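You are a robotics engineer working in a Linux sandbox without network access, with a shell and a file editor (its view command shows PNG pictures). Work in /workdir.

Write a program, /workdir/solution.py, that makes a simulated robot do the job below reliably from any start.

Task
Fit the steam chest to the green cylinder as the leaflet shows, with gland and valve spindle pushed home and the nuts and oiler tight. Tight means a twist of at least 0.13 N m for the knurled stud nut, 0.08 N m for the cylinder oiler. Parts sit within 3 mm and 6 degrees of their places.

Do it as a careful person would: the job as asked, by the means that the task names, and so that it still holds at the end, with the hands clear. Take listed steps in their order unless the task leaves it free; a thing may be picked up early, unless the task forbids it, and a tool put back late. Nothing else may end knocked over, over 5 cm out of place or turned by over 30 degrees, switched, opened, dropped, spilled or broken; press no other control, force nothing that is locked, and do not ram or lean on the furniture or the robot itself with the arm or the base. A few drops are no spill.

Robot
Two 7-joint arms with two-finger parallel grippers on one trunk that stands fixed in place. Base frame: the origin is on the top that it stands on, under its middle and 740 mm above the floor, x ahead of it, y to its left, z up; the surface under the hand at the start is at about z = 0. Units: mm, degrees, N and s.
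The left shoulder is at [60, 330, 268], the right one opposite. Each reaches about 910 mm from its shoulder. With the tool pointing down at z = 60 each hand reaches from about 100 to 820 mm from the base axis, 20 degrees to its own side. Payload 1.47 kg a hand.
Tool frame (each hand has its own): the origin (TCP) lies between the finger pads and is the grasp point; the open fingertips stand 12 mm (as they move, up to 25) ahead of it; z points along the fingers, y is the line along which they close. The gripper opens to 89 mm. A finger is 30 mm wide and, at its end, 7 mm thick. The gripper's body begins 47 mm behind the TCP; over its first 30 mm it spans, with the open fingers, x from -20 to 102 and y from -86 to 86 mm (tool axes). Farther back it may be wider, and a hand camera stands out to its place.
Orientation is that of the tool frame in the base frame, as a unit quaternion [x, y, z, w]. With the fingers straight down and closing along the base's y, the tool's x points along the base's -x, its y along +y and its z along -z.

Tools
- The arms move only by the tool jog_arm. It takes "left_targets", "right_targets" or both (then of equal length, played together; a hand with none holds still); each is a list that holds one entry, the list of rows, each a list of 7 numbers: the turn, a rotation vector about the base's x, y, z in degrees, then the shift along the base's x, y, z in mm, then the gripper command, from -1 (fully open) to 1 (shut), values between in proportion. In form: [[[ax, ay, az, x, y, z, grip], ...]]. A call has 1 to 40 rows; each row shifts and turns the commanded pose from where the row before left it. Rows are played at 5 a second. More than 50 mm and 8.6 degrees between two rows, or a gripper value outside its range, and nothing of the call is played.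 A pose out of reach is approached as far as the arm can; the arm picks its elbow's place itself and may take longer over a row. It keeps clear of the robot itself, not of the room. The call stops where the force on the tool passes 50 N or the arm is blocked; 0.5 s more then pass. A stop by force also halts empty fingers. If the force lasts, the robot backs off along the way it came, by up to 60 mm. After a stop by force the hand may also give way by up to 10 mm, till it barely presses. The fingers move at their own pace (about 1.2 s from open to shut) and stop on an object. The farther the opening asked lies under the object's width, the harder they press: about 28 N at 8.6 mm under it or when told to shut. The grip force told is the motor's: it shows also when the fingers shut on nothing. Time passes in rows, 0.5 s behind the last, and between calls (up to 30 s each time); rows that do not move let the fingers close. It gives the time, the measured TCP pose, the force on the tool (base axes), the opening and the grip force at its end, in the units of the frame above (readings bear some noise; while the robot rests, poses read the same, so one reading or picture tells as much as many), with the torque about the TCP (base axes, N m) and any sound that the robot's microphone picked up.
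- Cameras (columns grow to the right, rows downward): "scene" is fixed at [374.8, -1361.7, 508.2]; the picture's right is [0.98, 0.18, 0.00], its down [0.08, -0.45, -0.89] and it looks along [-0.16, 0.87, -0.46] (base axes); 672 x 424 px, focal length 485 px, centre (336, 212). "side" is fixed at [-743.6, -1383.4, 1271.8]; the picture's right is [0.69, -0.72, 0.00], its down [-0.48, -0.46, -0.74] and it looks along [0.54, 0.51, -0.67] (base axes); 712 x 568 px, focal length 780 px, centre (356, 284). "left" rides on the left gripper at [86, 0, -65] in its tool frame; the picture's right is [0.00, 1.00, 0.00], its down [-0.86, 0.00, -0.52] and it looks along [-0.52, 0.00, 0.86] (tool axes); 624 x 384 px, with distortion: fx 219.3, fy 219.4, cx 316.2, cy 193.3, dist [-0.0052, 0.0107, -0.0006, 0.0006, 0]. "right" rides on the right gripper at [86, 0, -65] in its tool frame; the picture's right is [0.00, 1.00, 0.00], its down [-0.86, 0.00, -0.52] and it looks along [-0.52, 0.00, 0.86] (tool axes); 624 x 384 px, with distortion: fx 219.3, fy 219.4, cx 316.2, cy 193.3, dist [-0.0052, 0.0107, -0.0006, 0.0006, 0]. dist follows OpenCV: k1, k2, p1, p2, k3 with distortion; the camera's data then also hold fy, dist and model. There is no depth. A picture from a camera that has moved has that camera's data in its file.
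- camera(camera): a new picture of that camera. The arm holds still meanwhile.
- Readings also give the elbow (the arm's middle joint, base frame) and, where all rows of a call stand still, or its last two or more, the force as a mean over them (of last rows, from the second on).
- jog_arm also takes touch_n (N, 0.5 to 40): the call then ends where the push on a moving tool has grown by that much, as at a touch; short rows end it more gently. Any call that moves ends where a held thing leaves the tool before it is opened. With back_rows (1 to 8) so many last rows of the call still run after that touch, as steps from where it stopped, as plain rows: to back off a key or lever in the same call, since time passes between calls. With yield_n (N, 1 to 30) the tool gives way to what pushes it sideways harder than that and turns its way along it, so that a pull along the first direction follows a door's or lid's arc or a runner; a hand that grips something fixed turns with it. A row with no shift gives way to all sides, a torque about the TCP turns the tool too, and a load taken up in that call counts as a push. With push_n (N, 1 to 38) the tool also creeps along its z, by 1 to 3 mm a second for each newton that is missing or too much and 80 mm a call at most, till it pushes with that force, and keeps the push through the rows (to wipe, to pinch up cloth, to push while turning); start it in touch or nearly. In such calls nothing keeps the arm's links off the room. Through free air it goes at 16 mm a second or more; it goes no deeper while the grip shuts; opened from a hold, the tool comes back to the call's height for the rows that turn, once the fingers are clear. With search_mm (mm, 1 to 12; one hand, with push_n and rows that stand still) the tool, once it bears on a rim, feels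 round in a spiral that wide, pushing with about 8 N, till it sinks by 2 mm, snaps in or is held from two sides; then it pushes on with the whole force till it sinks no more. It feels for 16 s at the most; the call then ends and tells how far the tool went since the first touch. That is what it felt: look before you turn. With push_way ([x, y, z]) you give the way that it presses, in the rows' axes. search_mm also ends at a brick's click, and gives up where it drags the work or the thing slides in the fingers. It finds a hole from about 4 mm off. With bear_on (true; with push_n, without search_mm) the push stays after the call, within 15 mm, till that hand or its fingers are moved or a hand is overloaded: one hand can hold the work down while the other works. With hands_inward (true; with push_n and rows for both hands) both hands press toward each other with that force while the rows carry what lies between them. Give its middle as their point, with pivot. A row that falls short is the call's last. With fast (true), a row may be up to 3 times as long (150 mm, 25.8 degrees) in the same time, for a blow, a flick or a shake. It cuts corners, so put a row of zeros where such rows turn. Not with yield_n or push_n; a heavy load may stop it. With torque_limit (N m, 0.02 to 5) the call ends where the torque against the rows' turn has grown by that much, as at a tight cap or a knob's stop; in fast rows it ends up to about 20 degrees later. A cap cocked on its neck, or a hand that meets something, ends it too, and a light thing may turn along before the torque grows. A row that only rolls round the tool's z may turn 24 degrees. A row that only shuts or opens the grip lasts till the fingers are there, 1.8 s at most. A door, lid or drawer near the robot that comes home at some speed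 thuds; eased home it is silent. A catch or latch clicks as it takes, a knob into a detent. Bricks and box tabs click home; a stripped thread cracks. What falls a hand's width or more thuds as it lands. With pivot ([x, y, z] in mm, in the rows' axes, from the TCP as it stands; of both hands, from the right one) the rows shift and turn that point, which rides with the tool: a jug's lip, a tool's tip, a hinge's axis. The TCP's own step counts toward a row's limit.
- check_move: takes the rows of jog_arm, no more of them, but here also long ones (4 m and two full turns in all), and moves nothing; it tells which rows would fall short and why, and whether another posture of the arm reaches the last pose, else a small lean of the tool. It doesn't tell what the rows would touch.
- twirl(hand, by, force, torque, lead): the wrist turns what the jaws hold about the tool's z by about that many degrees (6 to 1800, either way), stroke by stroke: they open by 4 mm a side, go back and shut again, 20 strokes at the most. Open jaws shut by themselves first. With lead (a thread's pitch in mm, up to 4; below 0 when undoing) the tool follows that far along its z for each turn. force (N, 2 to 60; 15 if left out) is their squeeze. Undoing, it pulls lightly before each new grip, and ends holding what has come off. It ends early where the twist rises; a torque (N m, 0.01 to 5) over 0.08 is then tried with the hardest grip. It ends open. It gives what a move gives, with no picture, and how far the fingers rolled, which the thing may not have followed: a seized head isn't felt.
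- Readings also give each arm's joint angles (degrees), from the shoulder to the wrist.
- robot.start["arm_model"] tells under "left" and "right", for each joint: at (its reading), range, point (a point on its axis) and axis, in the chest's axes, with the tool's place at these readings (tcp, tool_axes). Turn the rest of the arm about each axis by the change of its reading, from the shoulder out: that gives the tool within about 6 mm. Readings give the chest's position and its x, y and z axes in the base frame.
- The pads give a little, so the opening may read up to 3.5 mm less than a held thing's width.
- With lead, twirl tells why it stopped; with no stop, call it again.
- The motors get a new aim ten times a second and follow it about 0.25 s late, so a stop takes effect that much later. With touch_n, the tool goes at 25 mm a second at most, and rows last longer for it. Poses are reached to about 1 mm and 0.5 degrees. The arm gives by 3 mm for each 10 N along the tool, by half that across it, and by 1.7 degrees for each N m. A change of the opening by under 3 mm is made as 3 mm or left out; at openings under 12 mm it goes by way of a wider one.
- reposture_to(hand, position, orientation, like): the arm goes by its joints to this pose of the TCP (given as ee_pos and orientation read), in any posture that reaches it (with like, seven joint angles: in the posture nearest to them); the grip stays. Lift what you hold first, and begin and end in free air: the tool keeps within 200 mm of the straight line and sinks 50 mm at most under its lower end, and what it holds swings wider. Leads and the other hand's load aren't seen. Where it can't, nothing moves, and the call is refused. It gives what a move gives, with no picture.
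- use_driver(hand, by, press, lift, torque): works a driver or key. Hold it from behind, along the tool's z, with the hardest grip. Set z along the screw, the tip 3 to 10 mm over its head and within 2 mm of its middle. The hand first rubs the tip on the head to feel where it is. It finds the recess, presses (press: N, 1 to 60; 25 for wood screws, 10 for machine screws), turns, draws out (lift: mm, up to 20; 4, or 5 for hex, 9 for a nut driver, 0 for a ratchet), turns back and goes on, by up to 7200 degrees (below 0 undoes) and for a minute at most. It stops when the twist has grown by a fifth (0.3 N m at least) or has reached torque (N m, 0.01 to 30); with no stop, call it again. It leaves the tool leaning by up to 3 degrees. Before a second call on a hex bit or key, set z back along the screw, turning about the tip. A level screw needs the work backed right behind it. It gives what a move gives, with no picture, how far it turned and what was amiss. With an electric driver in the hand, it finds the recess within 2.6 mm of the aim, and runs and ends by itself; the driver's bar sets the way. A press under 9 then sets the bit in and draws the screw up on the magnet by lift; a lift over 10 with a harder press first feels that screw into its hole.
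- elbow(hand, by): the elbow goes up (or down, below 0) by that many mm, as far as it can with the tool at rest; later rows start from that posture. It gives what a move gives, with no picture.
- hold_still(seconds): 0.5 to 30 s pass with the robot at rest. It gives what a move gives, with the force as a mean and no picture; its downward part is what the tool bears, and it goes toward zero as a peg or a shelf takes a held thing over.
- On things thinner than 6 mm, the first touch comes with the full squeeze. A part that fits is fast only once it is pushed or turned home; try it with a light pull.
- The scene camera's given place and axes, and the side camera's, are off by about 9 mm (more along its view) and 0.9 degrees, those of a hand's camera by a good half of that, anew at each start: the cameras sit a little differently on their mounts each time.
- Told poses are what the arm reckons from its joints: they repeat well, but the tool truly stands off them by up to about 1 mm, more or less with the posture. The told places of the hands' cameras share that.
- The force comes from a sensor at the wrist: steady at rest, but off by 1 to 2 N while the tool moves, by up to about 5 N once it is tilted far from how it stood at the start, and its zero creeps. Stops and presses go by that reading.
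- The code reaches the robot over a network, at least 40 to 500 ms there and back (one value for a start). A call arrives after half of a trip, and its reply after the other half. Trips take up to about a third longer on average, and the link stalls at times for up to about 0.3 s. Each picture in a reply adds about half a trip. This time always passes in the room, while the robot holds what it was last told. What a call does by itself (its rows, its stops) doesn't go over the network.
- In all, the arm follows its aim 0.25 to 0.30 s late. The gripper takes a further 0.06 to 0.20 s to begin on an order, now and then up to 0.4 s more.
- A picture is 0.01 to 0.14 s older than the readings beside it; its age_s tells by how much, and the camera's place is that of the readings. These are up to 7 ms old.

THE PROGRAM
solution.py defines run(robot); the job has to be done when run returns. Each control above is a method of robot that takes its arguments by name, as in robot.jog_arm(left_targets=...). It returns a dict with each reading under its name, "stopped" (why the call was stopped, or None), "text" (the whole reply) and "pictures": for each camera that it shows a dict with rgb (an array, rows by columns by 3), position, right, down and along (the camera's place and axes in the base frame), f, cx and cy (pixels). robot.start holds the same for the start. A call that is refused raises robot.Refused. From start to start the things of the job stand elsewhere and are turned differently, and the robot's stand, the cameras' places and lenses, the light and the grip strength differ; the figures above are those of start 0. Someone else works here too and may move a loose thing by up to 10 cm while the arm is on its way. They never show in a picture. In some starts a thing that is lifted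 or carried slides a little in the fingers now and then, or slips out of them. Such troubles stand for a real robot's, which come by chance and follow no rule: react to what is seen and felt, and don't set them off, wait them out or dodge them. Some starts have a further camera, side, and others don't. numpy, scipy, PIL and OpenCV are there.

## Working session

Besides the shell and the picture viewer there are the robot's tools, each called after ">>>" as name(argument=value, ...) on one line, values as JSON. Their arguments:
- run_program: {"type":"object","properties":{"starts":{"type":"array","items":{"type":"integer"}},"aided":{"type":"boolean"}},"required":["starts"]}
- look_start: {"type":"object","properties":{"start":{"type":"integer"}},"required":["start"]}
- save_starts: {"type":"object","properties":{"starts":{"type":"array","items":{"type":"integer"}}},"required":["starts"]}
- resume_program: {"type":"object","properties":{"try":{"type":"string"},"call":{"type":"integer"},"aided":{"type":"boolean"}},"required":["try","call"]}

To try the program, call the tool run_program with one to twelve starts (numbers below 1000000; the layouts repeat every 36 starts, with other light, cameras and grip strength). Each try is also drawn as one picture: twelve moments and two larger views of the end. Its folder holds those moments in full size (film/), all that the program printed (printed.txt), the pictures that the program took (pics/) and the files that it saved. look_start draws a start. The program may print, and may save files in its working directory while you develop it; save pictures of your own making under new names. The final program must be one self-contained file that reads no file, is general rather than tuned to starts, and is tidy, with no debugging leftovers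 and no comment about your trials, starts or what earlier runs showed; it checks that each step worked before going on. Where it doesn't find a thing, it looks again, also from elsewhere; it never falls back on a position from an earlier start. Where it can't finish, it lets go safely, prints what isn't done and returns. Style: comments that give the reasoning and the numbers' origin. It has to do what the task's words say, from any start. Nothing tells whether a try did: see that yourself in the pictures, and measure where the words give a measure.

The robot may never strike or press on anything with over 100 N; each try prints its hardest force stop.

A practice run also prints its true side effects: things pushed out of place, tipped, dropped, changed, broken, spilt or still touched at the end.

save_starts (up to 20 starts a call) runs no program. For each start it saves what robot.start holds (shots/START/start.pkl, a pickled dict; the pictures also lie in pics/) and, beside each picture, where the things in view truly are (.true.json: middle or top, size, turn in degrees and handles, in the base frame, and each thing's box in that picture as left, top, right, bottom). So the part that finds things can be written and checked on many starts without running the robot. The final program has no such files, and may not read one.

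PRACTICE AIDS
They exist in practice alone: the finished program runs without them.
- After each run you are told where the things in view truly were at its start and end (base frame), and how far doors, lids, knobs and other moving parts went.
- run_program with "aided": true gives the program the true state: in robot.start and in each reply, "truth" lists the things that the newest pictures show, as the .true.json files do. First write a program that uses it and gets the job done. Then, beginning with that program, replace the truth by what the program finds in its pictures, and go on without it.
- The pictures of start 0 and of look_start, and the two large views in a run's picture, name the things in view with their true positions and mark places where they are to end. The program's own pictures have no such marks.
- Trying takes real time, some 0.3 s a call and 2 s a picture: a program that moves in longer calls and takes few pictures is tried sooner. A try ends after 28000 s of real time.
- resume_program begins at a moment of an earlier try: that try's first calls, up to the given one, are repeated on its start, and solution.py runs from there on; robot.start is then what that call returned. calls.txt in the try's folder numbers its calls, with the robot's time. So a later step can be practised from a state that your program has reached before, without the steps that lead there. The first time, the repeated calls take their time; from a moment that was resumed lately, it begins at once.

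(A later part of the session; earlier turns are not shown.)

```bash
cd /workdir; cat src/d_motion.py
```

```text
# ------------------------------------------------------------------------------------------
# Moving the arms
# ------------------------------------------------------------------------------------------
class Setback(Exception):
    """A step did not go as planned. It may be tried again."""


class FellShort(Setback):
    """The arm did not get where it was sent."""


DOWN = pose(pitch=180)
WRIST = 247             # how far the last joint lies behind the TCP
COLUMNS = np.array([(60, 330), (60, -330)])     # the arms stand on these, under their shoulders


def tool_pose(xyz, yaw, lean=0, roll=0):
    """Fingers down. At yaw 0 the camera is on the side of -x; a lean lowers the camera."""
    return pose(xyz, yaw, -lean, roll) @ DOWN


def attitude(tool):
    """Yaw, lean and roll, as tool_pose takes them."""
    m = tool @ DOWN
    return np.degrees([np.arctan2(m[1, 0], m[0, 0]), np.arcsin(np.clip(m[2, 0], -1, 1)),
                       np.arctan2(m[2, 1], m[2, 2])])


class Ground:
    """The height of all that stands on the bench, on a millimetre grid. The hands come from
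    above, so this is all that is needed to keep them clear."""
    CORNER, SIZE = np.array([-300, -1300]), np.array([1200, 2600])
    RING = np.array([(0, 0)] + [(np.cos(a), np.sin(a)) for a in np.arange(8) * np.pi / 4])

    def __init__(self, things, heights=None):
        self.z = np.zeros(self.SIZE, np.float32)
        solids = [apply(t.pose, corners) for t in things for _, corners, _ in t.shape.solids]
        for corners in sorted(solids, key=lambda c: c[:, 2].max()):
            cells = ((corners[:, :2] - self.CORNER)[:, ::-1] * 16).astype(np.int32)
            cv2.fillConvexPoly(self.z, cv2.convexHull(cells), corners[:, 2].max(), shift=4)
        if heights is not None:
            np.maximum(self.z, heights, out=self.z)

    def height(self, points, margin=0):
        """The greatest height within margin of each point."""
        cells = points[..., None, :2] + margin * self.RING - self.CORNER + 0.5
        i, j = np.moveaxis(np.clip(cells, 0, self.SIZE - 1).astype(int), -1, 0)
        return self.z[i, j].max(-1)

    def room(self, points, margin):
        """How far the points may sink, if they keep margin away from things sideways."""
        return (points[..., 2] - self.height(points, margin)).min(-1)


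def column_gap(points):
    return norm(points[..., None, :2] - COLUMNS, axis=-1).min(-1)


def nearness(points):
    """A cost for points near the robot itself. check_move keeps the hand 66 to 82 mm from a
    column's axis, by direction. The mast has a round foot, and a plate that juts out."""
    x, y, z = np.moveaxis(points, -1, 0)
    mast = (z < 115) & ((np.hypot(x, y) < 53) | (z > 75) & (x < 83) & (np.abs(y) < 32))
    gap = column_gap(points).min(-1)
    return np.where(mast.any(-1) | (gap < 62), np.inf, np.maximum(0, 88 - gap) ** 2 / 4)


class Arm:
    CRUISE = 200        # an empty hand's height: 25 mm of finger and 15 to spare over the oiler

    def __init__(self, robot, side):
        self.robot, self.side, self.reply = robot, side, robot.start
        model = robot.start["arm_model"][side]
        self.shoulder = np.add(robot.start["chest position"], model["point"][0])
        self.roll_sign = np.sign(np.dot(model["axis"][6], model["tool_axes"][2]))
        self.told_mount = inv(self.tool) @ camera_pose(robot.start["pictures"][side])
        self.mount_error, self.calibrated = np.eye(4), False
        self.mat_colour = np.array([-0.25, 0, 4.4])     # as View.colours last measured it
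        self.aim, self.landings = self.tool, 1      # the pose that the motors were last told
        self.opening = FULL_OPENING
        self.holding = self.in_hand = None          # a Thing, and its pose in the tool frame
        self.held_width = self.taken_from = None    # as it was taken: the opening, and its pose
        self.way_out = None                         # from a seat: the pose to withdraw to
        self.parked = False

    @property
    def tool(self):
        rotation = Rotation.from_quat(self.reply[self.side + "_orientation"]).as_matrix()
        return rigid(rotation, self.reply[self.side + "_ee_pos"])

    @property
    def width(self):
        return self.reply[self.side + "_width"]

    @property
    def force(self):
        return np.array(self.reply[self.side + "_force"], float)

    @property
    def wrench(self):
        """The force and the torque on the tool."""
        return np.array([self.force, self.reply[self.side + "_wrist_torque"]], float)

    @property
    def roll(self):
        """The last joint's angle, counted about the tool's z."""
        return self.roll_sign * self.reply[self.side + "_joint angles"][6]

    def look(self):
        return View(self.robot.camera(camera=self.side)["pictures"][self.side], self)

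    def rows(self, start, poses, step, angle):
        grip = float(np.clip(1 - 2 * self.opening / FULL_OPENING, -1, 1))
        rows = []
        for a, b in zip([start] + poses, poses):
            shift, degrees = difference(a, b)
            count = max(1, int(np.ceil(max(norm(shift) / step, norm(degrees) / angle) - 1e-6)))
            rows += [[*map(float, np.r_[degrees, shift] / count), grip]] * count
        return rows

    def take_reply(self, reply, touching):
        """Keep track of the commanded pose. The joints move in steps, so single readings
        scatter by 0.3 mm about it; in free air their running mean tells it better."""
        self.reply, self.parked = reply, False
        shift, degrees = difference(self.aim, self.tool)
        fell_short = not touching and (norm(shift) > 4 or norm(degrees) > 2)
        if reply["stopped"] or fell_short:
            self.aim, self.landings = self.tool, 0
        elif not touching:
            self.landings = min(self.landings + 1, 5)
            self.aim = moved(self.aim, shift / self.landings, degrees / self.landings)
        if self.holding:
            self.holding.pose = self.tool @ self.in_hand
            if "left the tool" in (reply["stopped"] or "") or self.width < self.held_width - 6:
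                part, self.holding = self.holding, None
                part.lost = True
                raise Setback(f"the {part.kind} slipped out of the fingers")
        if "passed its limit" in (reply["stopped"] or ""):
            raise Setback("the hand met something")
        if "leant on" in reply["text"] and not touching:
            raise FellShort("the arm met something")
        if fell_short and not reply["stopped"]:
            raise FellShort("the arm fell short of its aim")

    def move(self, *poses, step=40, angle=8, touching=False, **options):
        """Go through the poses in straight lines. Returns why the call ended early, or None."""
        rows = self.rows(self.aim, list(poses), step, angle)
        for first in range(0, len(rows), 40):
            for row in rows[first:first + 40]:
                self.aim = moved(self.aim, row[3:6], row[:3])
            reply = self.robot.jog_arm(**{self.side + "_targets": [rows[first:first + 40]]},
                                       **options)
            self.take_reply(reply, touching)
            if reply["stopped"]:
                return reply["stopped"]
        return None

    def shift(self, by, **options):
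        return self.move(moved(self.aim, by), **options)

    def true_up(self, goal):
        """The arm stops up to 1 mm off its aim; take that out, as far as the readings show it."""
        for _ in range(3):
            shift = (goal - self.tool)[:3, 3] * (1, 1, 0)
            if norm(shift) > 0.35:
                self.shift(np.clip(0.8 * shift, -1, 1), touching=True)

    def press(self, poses, newtons, way, **options):
        """Go through poses while the robot's force control keeps up a push along a way."""
        stopped = self.move(*poses, push_n=newtons, push_way=[float(c) for c in way],
                            touching=True, **options)
        self.aim = moved(self.aim, ((self.tool - self.aim)[:3, 3] @ way) * way)
        return stopped

    def wiggle(self, way, radius):
        """Push a part lightly along a way while it circles three times, out and back in, and
        rocks a little, so that it passes over the place where it drops in."""
        a = unit(np.cross(way, Y if abs(way[2]) > 0.5 else Z))
        b, phases = np.cross(way, a), np.linspace(0, np.pi, 25)[1:]
        self.press([moved(self.aim, radius * abs(np.sin(t)) ** 0.7
                          * (np.cos(6 * t) * a + np.sin(6 * t) * b), 0.4 * np.sin(10 * t) * way)
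                    for t in phases], 3, way)

    def relax(self, zero, way, turning=True):
        """Follow what has pushed the tool across a way, or twisted it, since the wrench read
        zero. The arm gives by 1.5 to 3 mm for 10 N, and by 1.7 degrees for each N m."""
        force, torque = self.wrench - zero
        force, torque = force - (force @ way) * way, (torque @ way) * way * turning
        if norm(force) > 1 or norm(torque) > 0.08:
            self.move(moved(self.aim, np.clip(0.2 * force, -2, 2), 1.7 * torque), touching=True)

    def grip(self, opening):
        self.opening = float(np.clip(opening, 0, FULL_OPENING))
        self.move(self.aim, touching=True)

    def twirl(self, degrees, twist, pitch):
        """Screw down what is between the fingers. Returns after how many degrees it took the
        twist; infinite if it never did."""
        self.holding = None
        self.take_reply(self.robot.twirl(hand=self.side, by=degrees, force=20, torque=twist,
                                         lead=pitch), touching=True)
        self.aim, self.opening = self.tool, self.width
        took_twist = "rose to the torque" in (self.reply["stopped"] or "")
        return self.reply["fingers rolled"] if took_twist else np.inf

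    def can_follow(self, poses):
        """Ask the robot whether the arm reaches all of these poses, one after the other. It
        takes the fingers as they stand, so empty ones first close as far as they are meant to."""
        if not self.holding and self.width > self.opening + 5:
            self.grip(self.opening)
        for step in (60, 120, 240):     # check_move takes long rows, but no more than 40
            kept = [self.aim]
            for here, following in zip(poses, poses[1:]):
                (shift, degrees), onward = difference(kept[-1], here), difference(here, following)
                corner = min(norm(shift), norm(onward[0])) > 3 and \
                    angle_between(shift, onward[0]) > 50
                if corner or norm(shift) + 2 * norm(degrees) > step:
                    kept.append(here)
            if len(kept) <= 40:
                rows = self.rows(self.aim, kept[1:] + poses[-1:], 1e4, 180)
                try:
                    reply = self.robot.check_move(**{self.side + "_targets": [rows]})
                except self.robot.Refused:
                    return False
                return "fall short" not in reply["text"]
        return False

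    def usual_roll(self, tool):
        """About where the last joint stands at a pose, with the elbow up."""
        return wrap(heading(tool[:3, 3] - self.shoulder) + 180 - attitude(tool)[0])

    def out_in_the_open(self, place, berth):
        """A place moved ahead until the hand can turn freely there: 260 mm from the arm's
        own column, 200 mm from the other arm's and from the mast at the origin, plus berth."""
        place = np.array(place, float)
        x, y = self.shoulder[:2]
        for column_x, column_y, radius in ((x, y, 260), (x, -y, 200), (0, 0, 200)):
            radius += berth
            if abs(place[1] - column_y) < radius:
                place[0] = max(place[0], column_x + np.sqrt(radius ** 2
                                                            - (place[1] - column_y) ** 2))
        return place

    def routes(self, goal, ground, berth):
        """Lists of poses that lead to a goal, one for each way round that the wrist may have.
        The hand leaves the columns before it turns, and keeps 15 mm clear of the ground. With
        a wider berth, or if it leans far, it stands upright in between."""
        a, b = (np.r_[m[:3, 3], attitude(m)] for m in (self.aim, goal))
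        usual = self.roll + wrap(self.usual_roll(self.aim) - self.roll)
        swing = wrap(heading(b[:3] - self.shoulder) - heading(a[:3] - self.shoulder))
        final = self.usual_roll(goal)
        finals = [f for f in (final, final - 360 * np.sign(final)) if abs(f) < 215]
        for final in sorted(finals, key=lambda f: abs(f - usual) * (abs(f) < 185) + 9 * abs(f)
                            * (abs(f) >= 185)):
            b[3] = a[3] + swing - (final - usual)
            turning = abs(b[3] - a[3]) > 30
            stops, open_legs = [a, b], []
            if turning or berth or norm(b[:2] - a[:2]) > 110:
                leave, enter = (self.out_in_the_open(end, berth) for end in (a, b))
                upright = [g * (1, 1, 1, 1, 0, 0) if berth or turning and abs(g[4]) > 22 else g
                           for g in (leave, enter)]
                stops, open_legs = [a, leave, *upright, enter, b], [1, 2, 3]
            places, in_the_open = [a], [False]
            for leg, (p, q) in enumerate(zip(stops, stops[1:])):
                count = int(np.ceil(max(norm((q - p)[:2]) / 36, norm((q - p)[3:]) / 7.6)))
                for t in np.arange(1, count + 1) / max(count, 1):
                    place = p + (q - p) * t
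                    places.append(self.out_in_the_open(place, berth) if leg in open_legs else place)
                    in_the_open.append(leg in open_legs)
            places = np.array(places)
            places[:, 2] = self.heights(places, np.array(in_the_open), a[2], b[2], ground)
            poses = [tool_pose(p[:3], *p[3:]) for p in places]
            yield poses[int(places[0, 2] < a[2] + 1):] + [goal] * int(
                places[-1, 2] > b[2] + 0.01 or len(places) == 1)

    def heights(self, places, in_the_open, first, last, ground):
        """The tool's height along a way. The arm cuts corners by some 30 mm, so it rises that
        much ahead of a high thing, and it does not dip between two of them. A load is carried
        low, so that it can't fall far."""
        body, cruise = self.body(), 0 if self.holding else self.CRUISE
        run = np.r_[0, np.cumsum(norm(np.diff(places[:, :2], axis=0), axis=1))]
        needed = np.array([15 - ground.room(apply(tool_pose(p[:3] * (1, 1, 0), *p[3:]), body), 15)
                           for p in places])
        apart = np.abs(run[:, None] - run)
        z = (needed - 1.5 * np.maximum(apart - 36, 0)).max(1)
        z[[0, -1]] = needed[[0, -1]]
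        climb = np.minimum(first + 1.5 * run, last + 1.5 * (run[-1] - run))
        z = np.maximum(z, np.where(in_the_open, np.minimum(climb, cruise), 0))
        z = np.maximum(z, np.maximum(first - 1.2 * run, last - 1.2 * (run[-1] - run)))
        return np.minimum(np.maximum.accumulate(z), np.maximum.accumulate(z[::-1])[::-1])

    def body(self):
        """Points on the hand and on its load, in the tool frame."""
        load = [apply(self.in_hand, self.holding.shape.skin)] if self.holding else []
        return np.vstack([hand_shape(round(self.opening)).skin, *load])

    def travel(self, goal, ground, then=(), berth=0):
        """Go to a pose over whatever lies between; False if the arm can't, or can't go on to
        the poses in then."""
        for poses in self.routes(goal, ground, berth):
            if self.can_follow(poses + list(then)):
                way = [self.aim] + poses
                try:
                    stopped = self.move(*poses, step=49, angle=8.5)
                except FellShort:
                    # It keeps farther from the robot than the check foresaw: back out again.
                    reached = np.argmin([norm(np.r_[difference(self.tool, at)]) for at in way])
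                    self.move(*way[reached::-1][:5], touching=True)
                    self.aim = self.tool
                    return False
                if stopped:
                    raise Setback(stopped)
                return True
        return False

    def strain(self, tool):
        """How awkward a pose is likely to be for this arm; infinite if it is out of reach."""
        return self.strain_at(apply(tool, -WRIST * Z)) + 0.6 * max(0, abs(self.usual_roll(tool)) - 140)

    def strain_at(self, wrist):
        """The same for a place of the last joint. That reaches 724 mm from the shoulder, and
        check_move lets it come no nearer than some 190 mm to either column's axis."""
        wrist = wrist - self.shoulder
        radius = norm(wrist[:2])
        stretch = np.hypot(radius - 76, wrist[2]) + 76
        # The forearm also has to pass the mast, and the other arm's column with its bulky joints.
        mast, other = (norm(foot - np.clip(foot @ wrist[:2] / radius ** 2, 0, 1) * wrist[:2])
                       for foot in ((-50, 0) - self.shoulder[:2], -2 * self.shoulder[:2] * (0, 1)))
        if stretch > 730 or min(radius, other) < 180 or mast < 80:
            return np.inf
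        return (0.6 * max(0, 250 - radius) + 0.3 * max(0, stretch - 620) + 0.02 * radius
                + 0.8 * max(0, 160 - mast) + 0.6 * max(0, 260 - other))
```

```bash
cd /workdir; cat src/f_job.py
```

```text
# ------------------------------------------------------------------------------------------
# Knowing where things are, and moving them about
# ------------------------------------------------------------------------------------------
class Bench:
    """The two arms, and what is known of the things before them."""

    def __init__(self, robot):
        self.left, self.right = self.arms = [Arm(robot, "left"), Arm(robot, "right")]
        self.cylinder = None
        self.fitted = []        # the parts on it, in the leaflet's order
        self.parts = []         # all others
        self.stands = []        # the gaskets' rack and the spindle's rest
        self.heights = None     # of the leaflet and the other kits
        self.ready = self.bore_known = False
        self.searches = 0

    def assembly(self):
        return [self.cylinder] * bool(self.cylinder) + self.fitted

    def loose(self, kind=None):
        """The parts that are known to lie somewhere."""
        return [part for part in self.parts if kind in (None, part.kind) and not part.lost
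                and not any(part is arm.holding for arm in self.arms)]

    def things(self, without=None):
        return [thing for thing in self.assembly() + self.loose() + self.stands
                if thing is not without]

    def ground(self, without=None):
        return Ground(self.things(without), self.heights)

    def park(self, arm):
        """Out to the arm's own side, clear of the other arm wherever that may work."""
        side = np.sign(arm.shoulder[1])
        if not arm.parked:
            arm.opening = FULL_OPENING
            self.go(arm, tool_pose((160, 690 * side, 300), 180 + 60 * side))
            arm.parked = True

    def use(self, arm):
        self.park(self.left if arm is self.right else self.right)

    def go(self, arm, goal, then=()):
        if not any(arm.travel(goal, self.ground(), then, berth) for berth in (0, 50, 110)):
            raise Setback(f"the {arm.side} arm finds no way")

    def clear_of_ground(self, arm, tool, room=10):
        """A tool pose, raised if need be until the hand and its load have that much room."""
        sink = self.ground().room(apply(tool, arm.body()), room)
        return moved(tool, max(0, room - sink) * Z)

    # ---- taking stock --------------------------------------------------------------------
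    def survey(self, x=330, z=250):
        """Pictures of the whole mat from above, every 230 mm. The kit lies within about half
        a metre of the cylinder, which stands before the robot."""
        views, middle = [], self.cylinder and self.cylinder.pose[1, 3]
        for arm, side in ((self.left, 1), (self.right, -1)):
            for y in side * np.array([115, 345, 575, 805]):
                far = abs(y) > 400 and side > 0 if middle is None else abs(y - middle) > 600
                self.use(arm)
                arm.opening = FULL_OPENING
                if not far and arm.travel(tool_pose((x, y, z), 180 + 90 * side, -20), self.ground()):
                    views.append(arm.look())
                    for cylinder in find(views[-1], ["cylinder"]) if middle is None else ():
                        middle = cylinder.pose[1, 3] if cylinder.score > 1.3 else None
        return views

    def take_stock(self, views, as_laid_out):
        """The loose parts are those that the views show best, as many as the kit has left.
        Earlier ones that they don't show make up the number."""
        found, assembly = [], self.assembly()
        for view in views:
            for part in find(view, list(HOLDS), assembly, as_laid_out):
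                part.score += 0.4 * share_in_sight(view, part, assembly) \
                    - norm(part.centre - view.camera[:3, 3]) / 1500
                if abs(part.centre[1] - self.cylinder.pose[1, 3]) < 620:
                    found.append(part)
        found, earlier = best_apart(found), [] if as_laid_out else self.parts
        earlier = [part for part in earlier if not any(
            other.kind == part.kind and overlap(part, other) for other in found)]
        self.parts, self.bore_known = [], False
        for part in found + sorted(earlier, key=lambda p: not (p.lost or perched(p))):
            if sum(other.kind == part.kind for other in self.fitted + self.parts) < COUNTS[part.kind]:
                self.parts.append(part)
        self.stands = [] if as_laid_out else self.stands
        for part in self.parts:
            if on_stand(part) and (as_laid_out or not any(overlap(s, part) for s in self.stands)):
                part.stand = Thing(STANDS[part.kind], part.pose)
                self.stands.append(part.stand)
        heights = map_the_rest(views, self.things())
        self.heights = heights if as_laid_out else np.minimum(self.heights, heights)

    def set_up(self):
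        """Find the cylinder and the parts, and calibrate both cameras on them."""
        views = []
        for x in (330, 220, 420):
            views += self.survey(x)
            if self.cylinder is None:
                found = best_apart([thing for view in views for thing in find(view, ["cylinder"])])
                if not found:
                    continue
                self.cylinder = found[0]
                self.cylinder.pose = found[0].pose @ pose(yaw=180 * (rod_end(views, found[0]) < 0))
                self.take_stock(views, True)
            for arm in (self.right, self.left):
                views += [] if arm.calibrated else self.calibrate(arm)
            self.find_rod(views)
            self.take_stock(views, True)
            if len(self.parts) == sum(COUNTS.values()) - 1:
                break
        if self.cylinder is None:
            raise Setback("the cylinder is nowhere to be seen")
        self.ready = True

    def calibrate(self, arm):
        """Calibrate on the cylinder or, if that is far from this arm, on one of the plates.
        Returns the views taken."""
        def awkwardness(thing):
            return abs(norm((thing.pose[:3, 3] - arm.shoulder)[:2]) - 400) \
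                - 150 * (thing is self.cylinder)

        self.use(arm)
        plates = [part for part in self.loose() if part.kind in ("gasket", "chest", "cover")]
        for anchor in sorted([self.cylinder] + plates, key=awkwardness):
            views, away = [], heading(anchor.pose[:3, 3] - arm.shoulder)
            for yaw, aside in ((90, -40), (90, 40), (180, 0), (270, 0)):
                z = 160 if anchor is self.cylinder else anchor.centre[2] + 100
                tool = tool_pose((*anchor.pose[:2, 3], z), away + yaw) @ pose((-10, aside, 0))
                if arm.travel(self.clear_of_ground(arm, tool), self.ground()):
                    views.append(arm.look())
            before, copy = arm.mount_error, anchor.at(anchor.pose)
            if len(views) >= 3 and calibrate(views, copy) > 0.55:
                anchor.pose, arm.calibrated = copy.pose, True
                return views
            arm.mount_error = before
        raise Setback(f"the {arm.side} camera could not be calibrated")

    def find_rod(self, views):
        """The chest's bore has to face the way of the piston rod, which is the cylinder's +x."""
        cylinder = self.cylinder
        more = self.views_of(cylinder.centre, heading(cylinder.pose[:, 0]) + np.arange(0, 360, 60))
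        while not (end := rod_end(views, cylinder)):
            view = next(more, None)
            if view is None:
                raise Setback("the piston rod is not to be seen")
            views.append(view)
        cylinder.pose = cylinder.pose @ pose(yaw=90 - 90 * end)

    # ---- looking closely -----------------------------------------------------------------
    def measure_assembly(self, view, search=True):
        """Fit the cylinder, and the parts on it within their play. It stands loose, so it is
        searched for farther off if it is not where it was. Without a search it is only adjusted
        by as much as the arm's errors change over a short way."""
        cylinder, riders, held = self.cylinder, self.fitted, view.arm.holding
        others, before = self.things() + [held] * bool(held), [t.pose for t in self.assembly()]
        if len(view.visible_edges(cylinder, others, riders)[0]) < 50:
            return
        spreads = {cylinder: np.array([1.5, 1.5, 0.7, 0.1, 0.1, 0.7]) * (1 if search else 0.4),
                   **{part: [0.3, 0.3, 0.1, 0.1, 0.1, 0.3] for part in riders}}
        near, far, enough = (4, 0.5, 1.5, 0.75), (110, 2, 21, 3), 0.4
        for scans in ([near], [far, near]) if search else [[]]:
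            for reach, spacing, *turns in scans:
                level = pose((*cylinder.pose[:2, 3], 0), heading(cylinder.pose[:, 0]))
                carry(cylinder, riders, level)
                view.scan(cylinder, lattice((X, reach, spacing), (Y, reach, spacing)),
                          lattice((Z, *turns)), others, riders)
            fit_edges([view], spreads, others)
            support = view.support(cylinder, others, riders)
            note("assembly", ps(cylinder.pose), round(support, 2), len(view.visible_edges(cylinder, others, riders)[0]))
            if support > enough:
                return
            enough = max(0.45, support + 0.2)
            for thing, at in zip(self.assembly(), before):
                thing.pose = at

    def now_lies(self, part, at):
        """Note a part's pose. As long as it lies as it was laid out, that shows its stand's."""
        if norm(np.r_[difference(part.pose, at)]) > 15:
            part.stand, part.failed_grips = None, []
        part.pose, part.lost = at, False
        if part.stand:
            part.stand.pose = at

    def notice(self, view, wanted):
        """Follow up the loose parts around the wanted one: they may have been moved. Returns
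        whether the view shows the wanted one."""
        if perched(wanted):
            self.measure_assembly(view)
        known, seen, doubtful = self.assembly(), [], []
        unhidden = view.unhidden(known)
        for part in self.loose():
            if norm(part.centre - wanted.centre) < 150 and share_in_sight(view, part, known) > 0.5:
                copy = part.at(part.pose)
                sharpen(view, copy, known)
                edges = view.support(copy, known)
                copy.score = edges + likeness(view, copy, unhidden)
                if copy.score > 1.45 or edges > (0.5 if perched(part) else 0.85):
                    self.now_lies(part, copy.pose)
                    seen.append(part)
                elif copy.score > 1.05 and edges > 0.5:
                    doubtful.append(copy)
        missed = [part for part in self.loose() if part not in seen and not perched(part)
                  and norm(part.centre - wanted.centre) < 260]
        kinds = sorted({part.kind for part in missed})
        for found in best_apart(doubtful + find(view, kinds, known + seen)):
            same = [part for part in self.parts if part.kind == found.kind and part not in seen]
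            part = min(same, key=lambda p: norm(p.centre - found.centre), default=None)
            if part in missed and norm(part.centre - found.centre) < 150 and (
                    found.score > 1.3 or part is wanted and overlap(part, found)):
                self.now_lies(part, found.pose)
                self.bore_known &= part.kind != "chest"
                seen.append(part)
        for chest in seen:
            end = bore_end(view, chest, known + self.loose()) if chest.kind == "chest" else 0
            if end:
                chest.pose, self.bore_known = chest.pose @ pose(yaw=90 - 90 * end), True
        return wanted in seen

    def views_of(self, point, sides):
        """Pictures of a point, each from one of the sides (headings from it to the camera),
        taken by whichever arm gets there more easily."""
        options = []
        for arm, side, lean in itertools.product(self.arms, sides, (0, -20, 20)):
            # The camera is then 200 mm away, and looks down at 50 degrees.
            tool = tool_pose(point, side + 180, lean) @ pose((40, 0, -90))
            options.append((arm.strain(tool) + 0.5 * abs(lean) + 40 * arm.parked, len(options),
                            arm, side, tool))
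        done = []
        for strain, _, arm, side, tool in sorted(options):
            if strain < np.inf and side not in done:
                self.use(arm)
                arm.opening = FULL_OPENING
                if arm.travel(self.clear_of_ground(arm, tool), self.ground()):
                    done.append(side)
                    yield arm.look()

    def look_for(self, part):
        """Look from three sides at where a part was last known to be, and failing that over
        the whole mat. Each search takes other sides than the one before."""
        self.searches += 1
        sides, place = 35 * self.searches + np.array([0, 90, 180, 270]), part.centre
        if part.lost:
            # It may have come to lie on top of anything near, so the hand stays above that.
            place[2] = self.ground().height(place, 35) + 15
        for second_look in (False, True):
            views = []
            for view in itertools.islice(self.views_of(place, sides), 3):
                if not part.lost and self.notice(view, part):
                    return
                if not views and norm((place - self.cylinder.centre)[:2]) < 120:
                    self.measure_assembly(view)
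                views.append(view)
            part.lost, self.bore_known = True, self.bore_known and part.kind != "chest"
            found = make_out(views, part.kind, place, self.things()) if len(views) > 1 else None
            note("make_out", part.kind, found and (ps(found.pose), np.round(found.detail, 2), perched(found)))
            if found:
                self.now_lies(part, found.pose)
                if second_look or norm(found.centre - place) < 70:
                    return
            place, sides = found.centre if found else place * (1, 1, 0), sides + 45
            part.lost = True
        self.take_stock(self.survey((330, 220, 420)[self.searches % 3], 210), False)
        raise Setback(f"the {part.kind} is not where it was")

    def find_bore(self, chest):
        ends = heading(chest.pose[:, 0]) + np.array([0, 180, 35, 215, -35, 145])
        for view in self.views_of(chest.centre, ends):
            if not self.notice(view, chest):
                self.look_for(chest)
            if self.bore_known:
                return
        raise Setback("neither end of the chest could be seen")

    # ---- handling ------------------------------------------------------------------------
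    def pick_up(self, part, goals, screwed=False):
        """Close the fingers on a part so that it can be brought to one of the goals. Returns
        the plan, or None if no arm has such a grip."""
        out_of_reach, seen_by, seen_from = [], None, None
        for looks in itertools.count():
            if part.kind == "chest" and not self.bore_known:
                self.find_bore(part)
            for plan in plans(self.arms, part, goals, self.ground(part), screwed):
                arm, tool = plan.arm, part.pose @ plan.grip
                if not any(other is arm and norm(difference(at, tool)[1]) < 8
                           for other, at in out_of_reach):
                    self.use(arm)
                    arm.opening = plan.opening
                    if arm.travel(above(tool), self.ground(), [tool, above(tool, 32)]):
                        break
                    out_of_reach.append((arm, tool))
            else:
                return None
            # The arm's errors change with its posture, so the last look is from about here. If
            # the part won't show from here, the looks from other sides have to do.
            if looks == 4 or arm is seen_by and norm(np.r_[difference(seen_from, arm.aim)]) < 35:
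                self.grasp(plan, part)
                return plan
            seen_from = arm.aim
            seen_by = arm if self.notice(arm.look(), part) else self.look_for(part)

    def grasp(self, plan, part):
        """Come down on a part, and close the fingers."""
        arm, tool, width = plan.arm, part.pose @ plan.grip, plan.hold.width
        note("grasp", part.kind, plan.hold[:2], "pinch" * (plan.hold is PINCH), tp(tool), plan.lift)
        part.failed_grips.append((arm, tool))       # until it has worked
        if plan.hold is PINCH:
            # The fingertips advance by 2 mm as they close, which presses them to the ground.
            arm.move(above(tool, 4), step=4, touch_n=6)
            arm.move(above(tool, -5), step=1, touch_n=2, touching=True)
            there = arm.tool[2, 3] < tool[2, 3] + 1
        else:
            arm.move(tool, step=4, touch_n=6)
            there = norm(difference(arm.tool, tool)[0]) < 2.5
        if there:
            # The fingers press hardest from 8.6 mm under the width on.
            arm.grip(width - 10 if width > 24 else 0)
        if not there or not -4.5 < arm.width - width < 2:
            part.lost = True
            raise Setback(f"the fingers did not get hold of the {part.kind}")
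        # The fingers centre it between them; along the pads, it is where the hand came to stop.
        off = apply(inv(arm.tool), tool[:3, 3]) * (1, 0, plan.hold is not PINCH)
        arm.holding, arm.in_hand, arm.held_width = part, moved(inv(plan.grip), off), arm.width
        arm.taken_from, part.stand = None if perched(part) else part.pose, None
        part.failed_grips.pop()

    @staticmethod
    def lift(arm):
        arm.shift(6 * Z, step=3, touching=True)
        arm.move(above(arm.aim, 26), step=8)

    def measure_load(self, view):
        """Where the held part really is. It can slide between the pads and swing about the
        closing direction, but little else. Returns whether it could be made out."""
        arm, part = view.arm, view.arm.holding
        (x, y, z), axes = view.tool[:3, :3].T, arm.in_hand[:3, :3]
        pads = apply(inv(arm.in_hand), tip_reach(arm.width) * Z)
        motions = np.array([np.r_[size * way, ORIGIN] for size, way in zip((1.5, 0.4, 0.8), axes)]
                           + [np.r_[np.radians(size) * np.cross(pads, way), size * way]
                              for size, way in zip((0.3, 0.8, 0.4), axes)]).T
        for shifts, turns, spread, enough in (
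                (lattice((x, 3, 0.3), (y, 1.2, 0.3)), [ORIGIN], motions, 0.5),
                (lattice((x, 12, 0.7), (z, 10, 1)), lattice((y, 24, 3)), 2 * motions, 0.4)):
            part.pose = view.tool @ arm.in_hand
            if match(view, part, shifts, turns, spread, self.assembly()) > enough:
                measured = inv(view.tool) @ part.pose
                shift, degrees = difference(arm.in_hand, measured)
                if part.kind == "gland":        # it goes into its bore at any roll
                    arm.in_hand = measured @ pose(roll=-degrees @ measured[:3, 0])
                elif part.kind != "valve" or norm(shift) > 2.5 or norm(degrees) > 3:
                    # The valve's distance shows poorly: unless it has slid, the grip tells more.
                    arm.in_hand = measured
                return True
        return False

    @staticmethod
    def let_go(arm):
        """Open by 5 mm a side, and lift the hand off."""
        arm.holding = arm.way_out = None
        arm.grip(arm.width + 12)
        arm.move(above(arm.aim, 10), step=4, touching=True)
        arm.move(above(arm.aim, 35), step=15, touching=True)

    def put_down(self, arm, goal, berth=0):
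        """Set the held part down at a pose on the bench; False if the arm can't get there."""
        part, tool = arm.holding, goal @ inv(arm.in_hand)
        if not arm.travel(moved(tool, 30 * Z), self.ground(), [moved(tool, 10 * Z)], berth):
            return False
        seen = self.measure_load(arm.look())
        tool = goal @ inv(arm.in_hand)
        if not arm.move(moved(tool, 5 * Z), step=5, touch_n=6):
            arm.move(moved(tool, -2 * Z), step=1, touch_n=2, touching=True)
        self.now_lies(part, goal)
        part.lost = not seen or arm.tool[2, 3] > tool[2, 3] + 3
        self.let_go(arm)
        return True

    def clear_hands(self):
        """After a setback, bring both hands out into free air. What one of them still holds is
        put back, or else on a free spot, or at worst on whatever is under it."""
        for arm in self.arms:
            part, arm.aim = arm.holding, arm.tool
            if not part and not arm.parked and self.ground().room(apply(arm.aim, arm.body()), 10) < 30:
                self.let_go(arm)
            if part and arm.way_out is not None:
                self.withdraw(arm)
            if part:
                as_held = moved(part.pose, -part.centre * (1, 1, 0)
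                                - apply(part.pose, part.shape.corners)[:, 2].min() * Z)
                goals = [pose(spot, yaw) @ as_held for yaw in (0, 90, -90, 180)
                         for spot in self.free_spots(part)]
                if not any(goal is not None and self.put_down(arm, goal)
                           for goal in [arm.taken_from] + goals):
                    arm.shift((20 - arm.aim[2, 3]) * Z, step=4, touch_n=4, touching=True)
                    self.let_go(arm)
                    part.lost = True
                part.lost |= perched(part)

    @staticmethod
    def withdraw(arm):
        """Take a part back along the way to its seat."""
        arm.move(arm.way_out, step=3, touch_n=10, touching=True)
        arm.way_out = None

    def crowding(self, part, spots):
        """For each spot, a cost for what would be in the hand's way if the part lay there."""
        ground, ways = self.ground(part), Shape.spokes(Z, 16)
        under, beside, around = (
            np.max([ground.height(spots + r * way, 12) for r in radii for way in ways], 0)
            for radii in (np.arange(0, part.shape.radius + 6, 12), part.shape.radius + np.array([15, 35]),
                          range(60, 141, 20)))
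        robot = np.minimum(column_gap(spots), norm(spots, axis=1) + 60)
        return 2000 * (under > 1) + 15 * beside + 2 * around + 3 * np.maximum(0, 290 - robot)

    def free_spots(self, part):
        """Three places with room for a part, near it and in easy reach of the arm that works
        at the cylinder."""
        spots = patch(range(200, 441, 20), self.cylinder.pose[1, 3] + np.arange(-300, 301, 20))
        cost, chosen = self.crowding(part, spots) + 0.5 * norm(spots - part.centre, axis=1), []
        for spot in spots[np.argsort(cost)]:
            if len(chosen) < 3 and all(norm(spot - other) > 90 for other in chosen):
                chosen.append(spot)
        return chosen

    def rearrange(self, part):
        """Set a part down in the open, the right way up. If one move can't do that, tip it part
        of the way, or turn it so that the hand can come at it from the side of its top. Returns
        whether there is a grip for that."""
        places, ground = [], self.ground(part)
        for (number, spot), (resting, _), yaw in itertools.product(
                enumerate(self.free_spots(part)), RESTING[part.kind], range(0, 360, 45)):
            at = pose(spot, yaw) @ resting
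            shift, degrees = difference(part.pose, at)
            if not on_stand(part.at(at)) and (norm(shift) > 60 or norm(degrees) > 40):
                tilt = angle_between(at[:3, 2], Z)
                onward = tool_pose(spot + 30 * Z, heading(at[:3, 2]), -50 * (tilt > 20))
                cost = 10 * number + min(100, body_cost(onward, 40, ground) + min(
                    arm.strain_at(apply(onward, -WRIST * Z)) for arm in self.arms))
                if tilt > 20:
                    cost += 100 + tilt + 30 * (angle_between(at[2, :3], part.pose[2, :3]) < 20)
                places.append((at, cost))
        plan = self.pick_up(part, places)
        if plan is None:
            return False
        self.lift(plan.arm)
        if not any(self.put_down(plan.arm, plan.goal, berth) for berth in (0, 50)):
            raise Setback(f"the {plan.arm.side} arm finds no way")
        return True

    def push(self, part, pushes):
        """Push a part with the shut fingertips. Each of the pushes to choose from is a cost, the
        place where the tips start, and a shift. Returns the shift that they made, or None if
        there is no room for any."""
        ground, around, options = self.ground(part), self.ground(), []
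        for (cost, place, shift), yaw, lean in itertools.product(
                pushes, range(0, 360, 15), (0, 20, -20, 35, -35, -50)):
            # The more the tips lean, the nearer their lower corner is to what they push on.
            tool = tool_pose(place + (15 - 0.3 * abs(lean)) * np.sin(np.radians(abs(lean))) * Z,
                             yaw, lean) @ pose((-0.3 * lean, 0, -tip_reach(0)))
            fingers = apply(tool, finger_points(0))
            if around.room(fingers, 3) > 1:
                cost += 0.3 * abs(lean) + nearness(fingers)
                options += [(cost + arm.strain(tool) + arm.strain(moved(tool, shift))
                             + 12 * arm.parked, arm, tool, shift) for arm in self.arms]
        for cost, arm, tool, shift in sorted(options, key=lambda option: option[0]):
            if cost < np.inf and all(
                    ground.room(apply(at, finger_points(0)), 3) > 1 and body_cost(at, 0, ground) < np.inf
                    for at in (moved(tool, t * shift) for t in np.linspace(0, 1, 4))):
                self.use(arm)
                arm.opening = 0
                if arm.travel(above(tool), around, [tool, moved(tool, shift)]):
                    note("shove", part.kind, tp(tool), shift)
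                    if not arm.move(tool, step=4, touch_n=5):
                        arm.shift(shift, step=4, touch_n=7)     # too little to move the cylinder
                    made = (arm.tool - tool)[:3, 3] @ unit(shift)
                    arm.move(above(moved(arm.aim, -5 * unit(shift))), step=10, touching=True)
                    return max(made, 0) * unit(shift)
        return None

    def shove(self, part):
        """Slide a part that the fingers can't get round some 60 mm into the open, but not back
        to where it came from. Returns whether there is room for that."""
        ground, corners = self.ground(part), apply(part.pose, part.shape.corners)
        ways, pushes = Shape.spokes(Z, 12), []
        foot = np.r_[part.centre[:2], max(corners[:, 2].min(), 0)]
        for way, crowding in zip(ways, self.crowding(part, foot * (1, 1, 0) + 60 * ways)):
            path = np.vstack([corners + d * way for d in (20, 35, 50, 65)])
            if not part.stand and way @ part.shoved > -0.1 and nearness(path) < 80 \
                    and ground.height(path).max() < foot[2] + 1:
                behind = foot + (((corners - foot) @ way).min() - 19) * way + 3 * Z
                pushes.append((0.2 * crowding, behind, 72 * way))
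        made, part.shoved = self.push(part, pushes), ORIGIN
        if made is not None:
            part.shoved = unit(made)
            part.pose = moved(part.pose, max(norm(made) - 9, 0) * part.shoved)
        return made is not None

    def tip_over(self, cover):
        """No grip can right the cover if it rests on a long edge. If it stands on that, it is
        toppled on to its underside. If it leans on its nipple, one end is pressed down, and then
        it can be gripped across. Returns whether that was needed and done."""
        across, top = cover.pose[2, 1], cover.pose[:3, 2]
        if cover.kind != "cover" or abs(across) < 0.4 or top[2] > 0.3:
            return False
        if abs(across) > 0.9:
            pushes = [(0, cover.centre + 16 * Z + 32 * top, -62 * top)]
        else:
            pushes = [(0, apply(cover.pose, (38 * end, 0, 0)) + 25 * Z, -40 * Z) for end in (-1, 1)]
        cover.lost = self.push(cover, pushes) is not None
        return cover.lost

    def neighbours(self, part):
        """The parts that lie within a finger's width of one, the nearest first."""
        gaps = {other: norm(other.centre - part.centre) - other.shape.radius - part.shape.radius
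                for other in self.loose() if other is not part and not other.stand}
        return sorted((other for other in gaps if gaps[other] < 35), key=gaps.get)

    def choose(self, kind):
        """The part of this kind to take next. One that has fallen may lie in the way, so it
        goes first."""
        for x in (330, 220, 420):
            if not any(part.kind == kind for part in self.parts):
                self.take_stock(self.survey(x, 210), False)
        part = min((part for part in self.parts if part.kind == kind), default=None,
                   key=lambda p: (not p.lost, not perched(p), norm(p.centre - self.cylinder.centre)))
        if part is None:
            raise Setback(f"no {kind} is to be seen")
        if part.lost:
            self.look_for(part)
        return part

    def fetch(self, part, seats, screwed):
        """Close the fingers on a part, ready for one of the seats. Returns the plan and that seat."""
        for _ in range(6):
            if part.lost:
                self.look_for(part)
            cylinder = self.cylinder.pose       # as it is known now; it may be measured anew
            plan = self.pick_up(part, [(cylinder @ seat, 0) for seat in seats], screwed)
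            if plan:
                return plan, inv(cylinder) @ plan.goal
            if not (self.tip_over(part) or self.rearrange(part) or self.shove(part)
                    or any(map(self.rearrange, self.neighbours(part)))):
                break
        part.lost = True        # perhaps it does not lie as it seemed to
        raise Setback(f"there is no grip from which the {part.kind} can be fitted")
```

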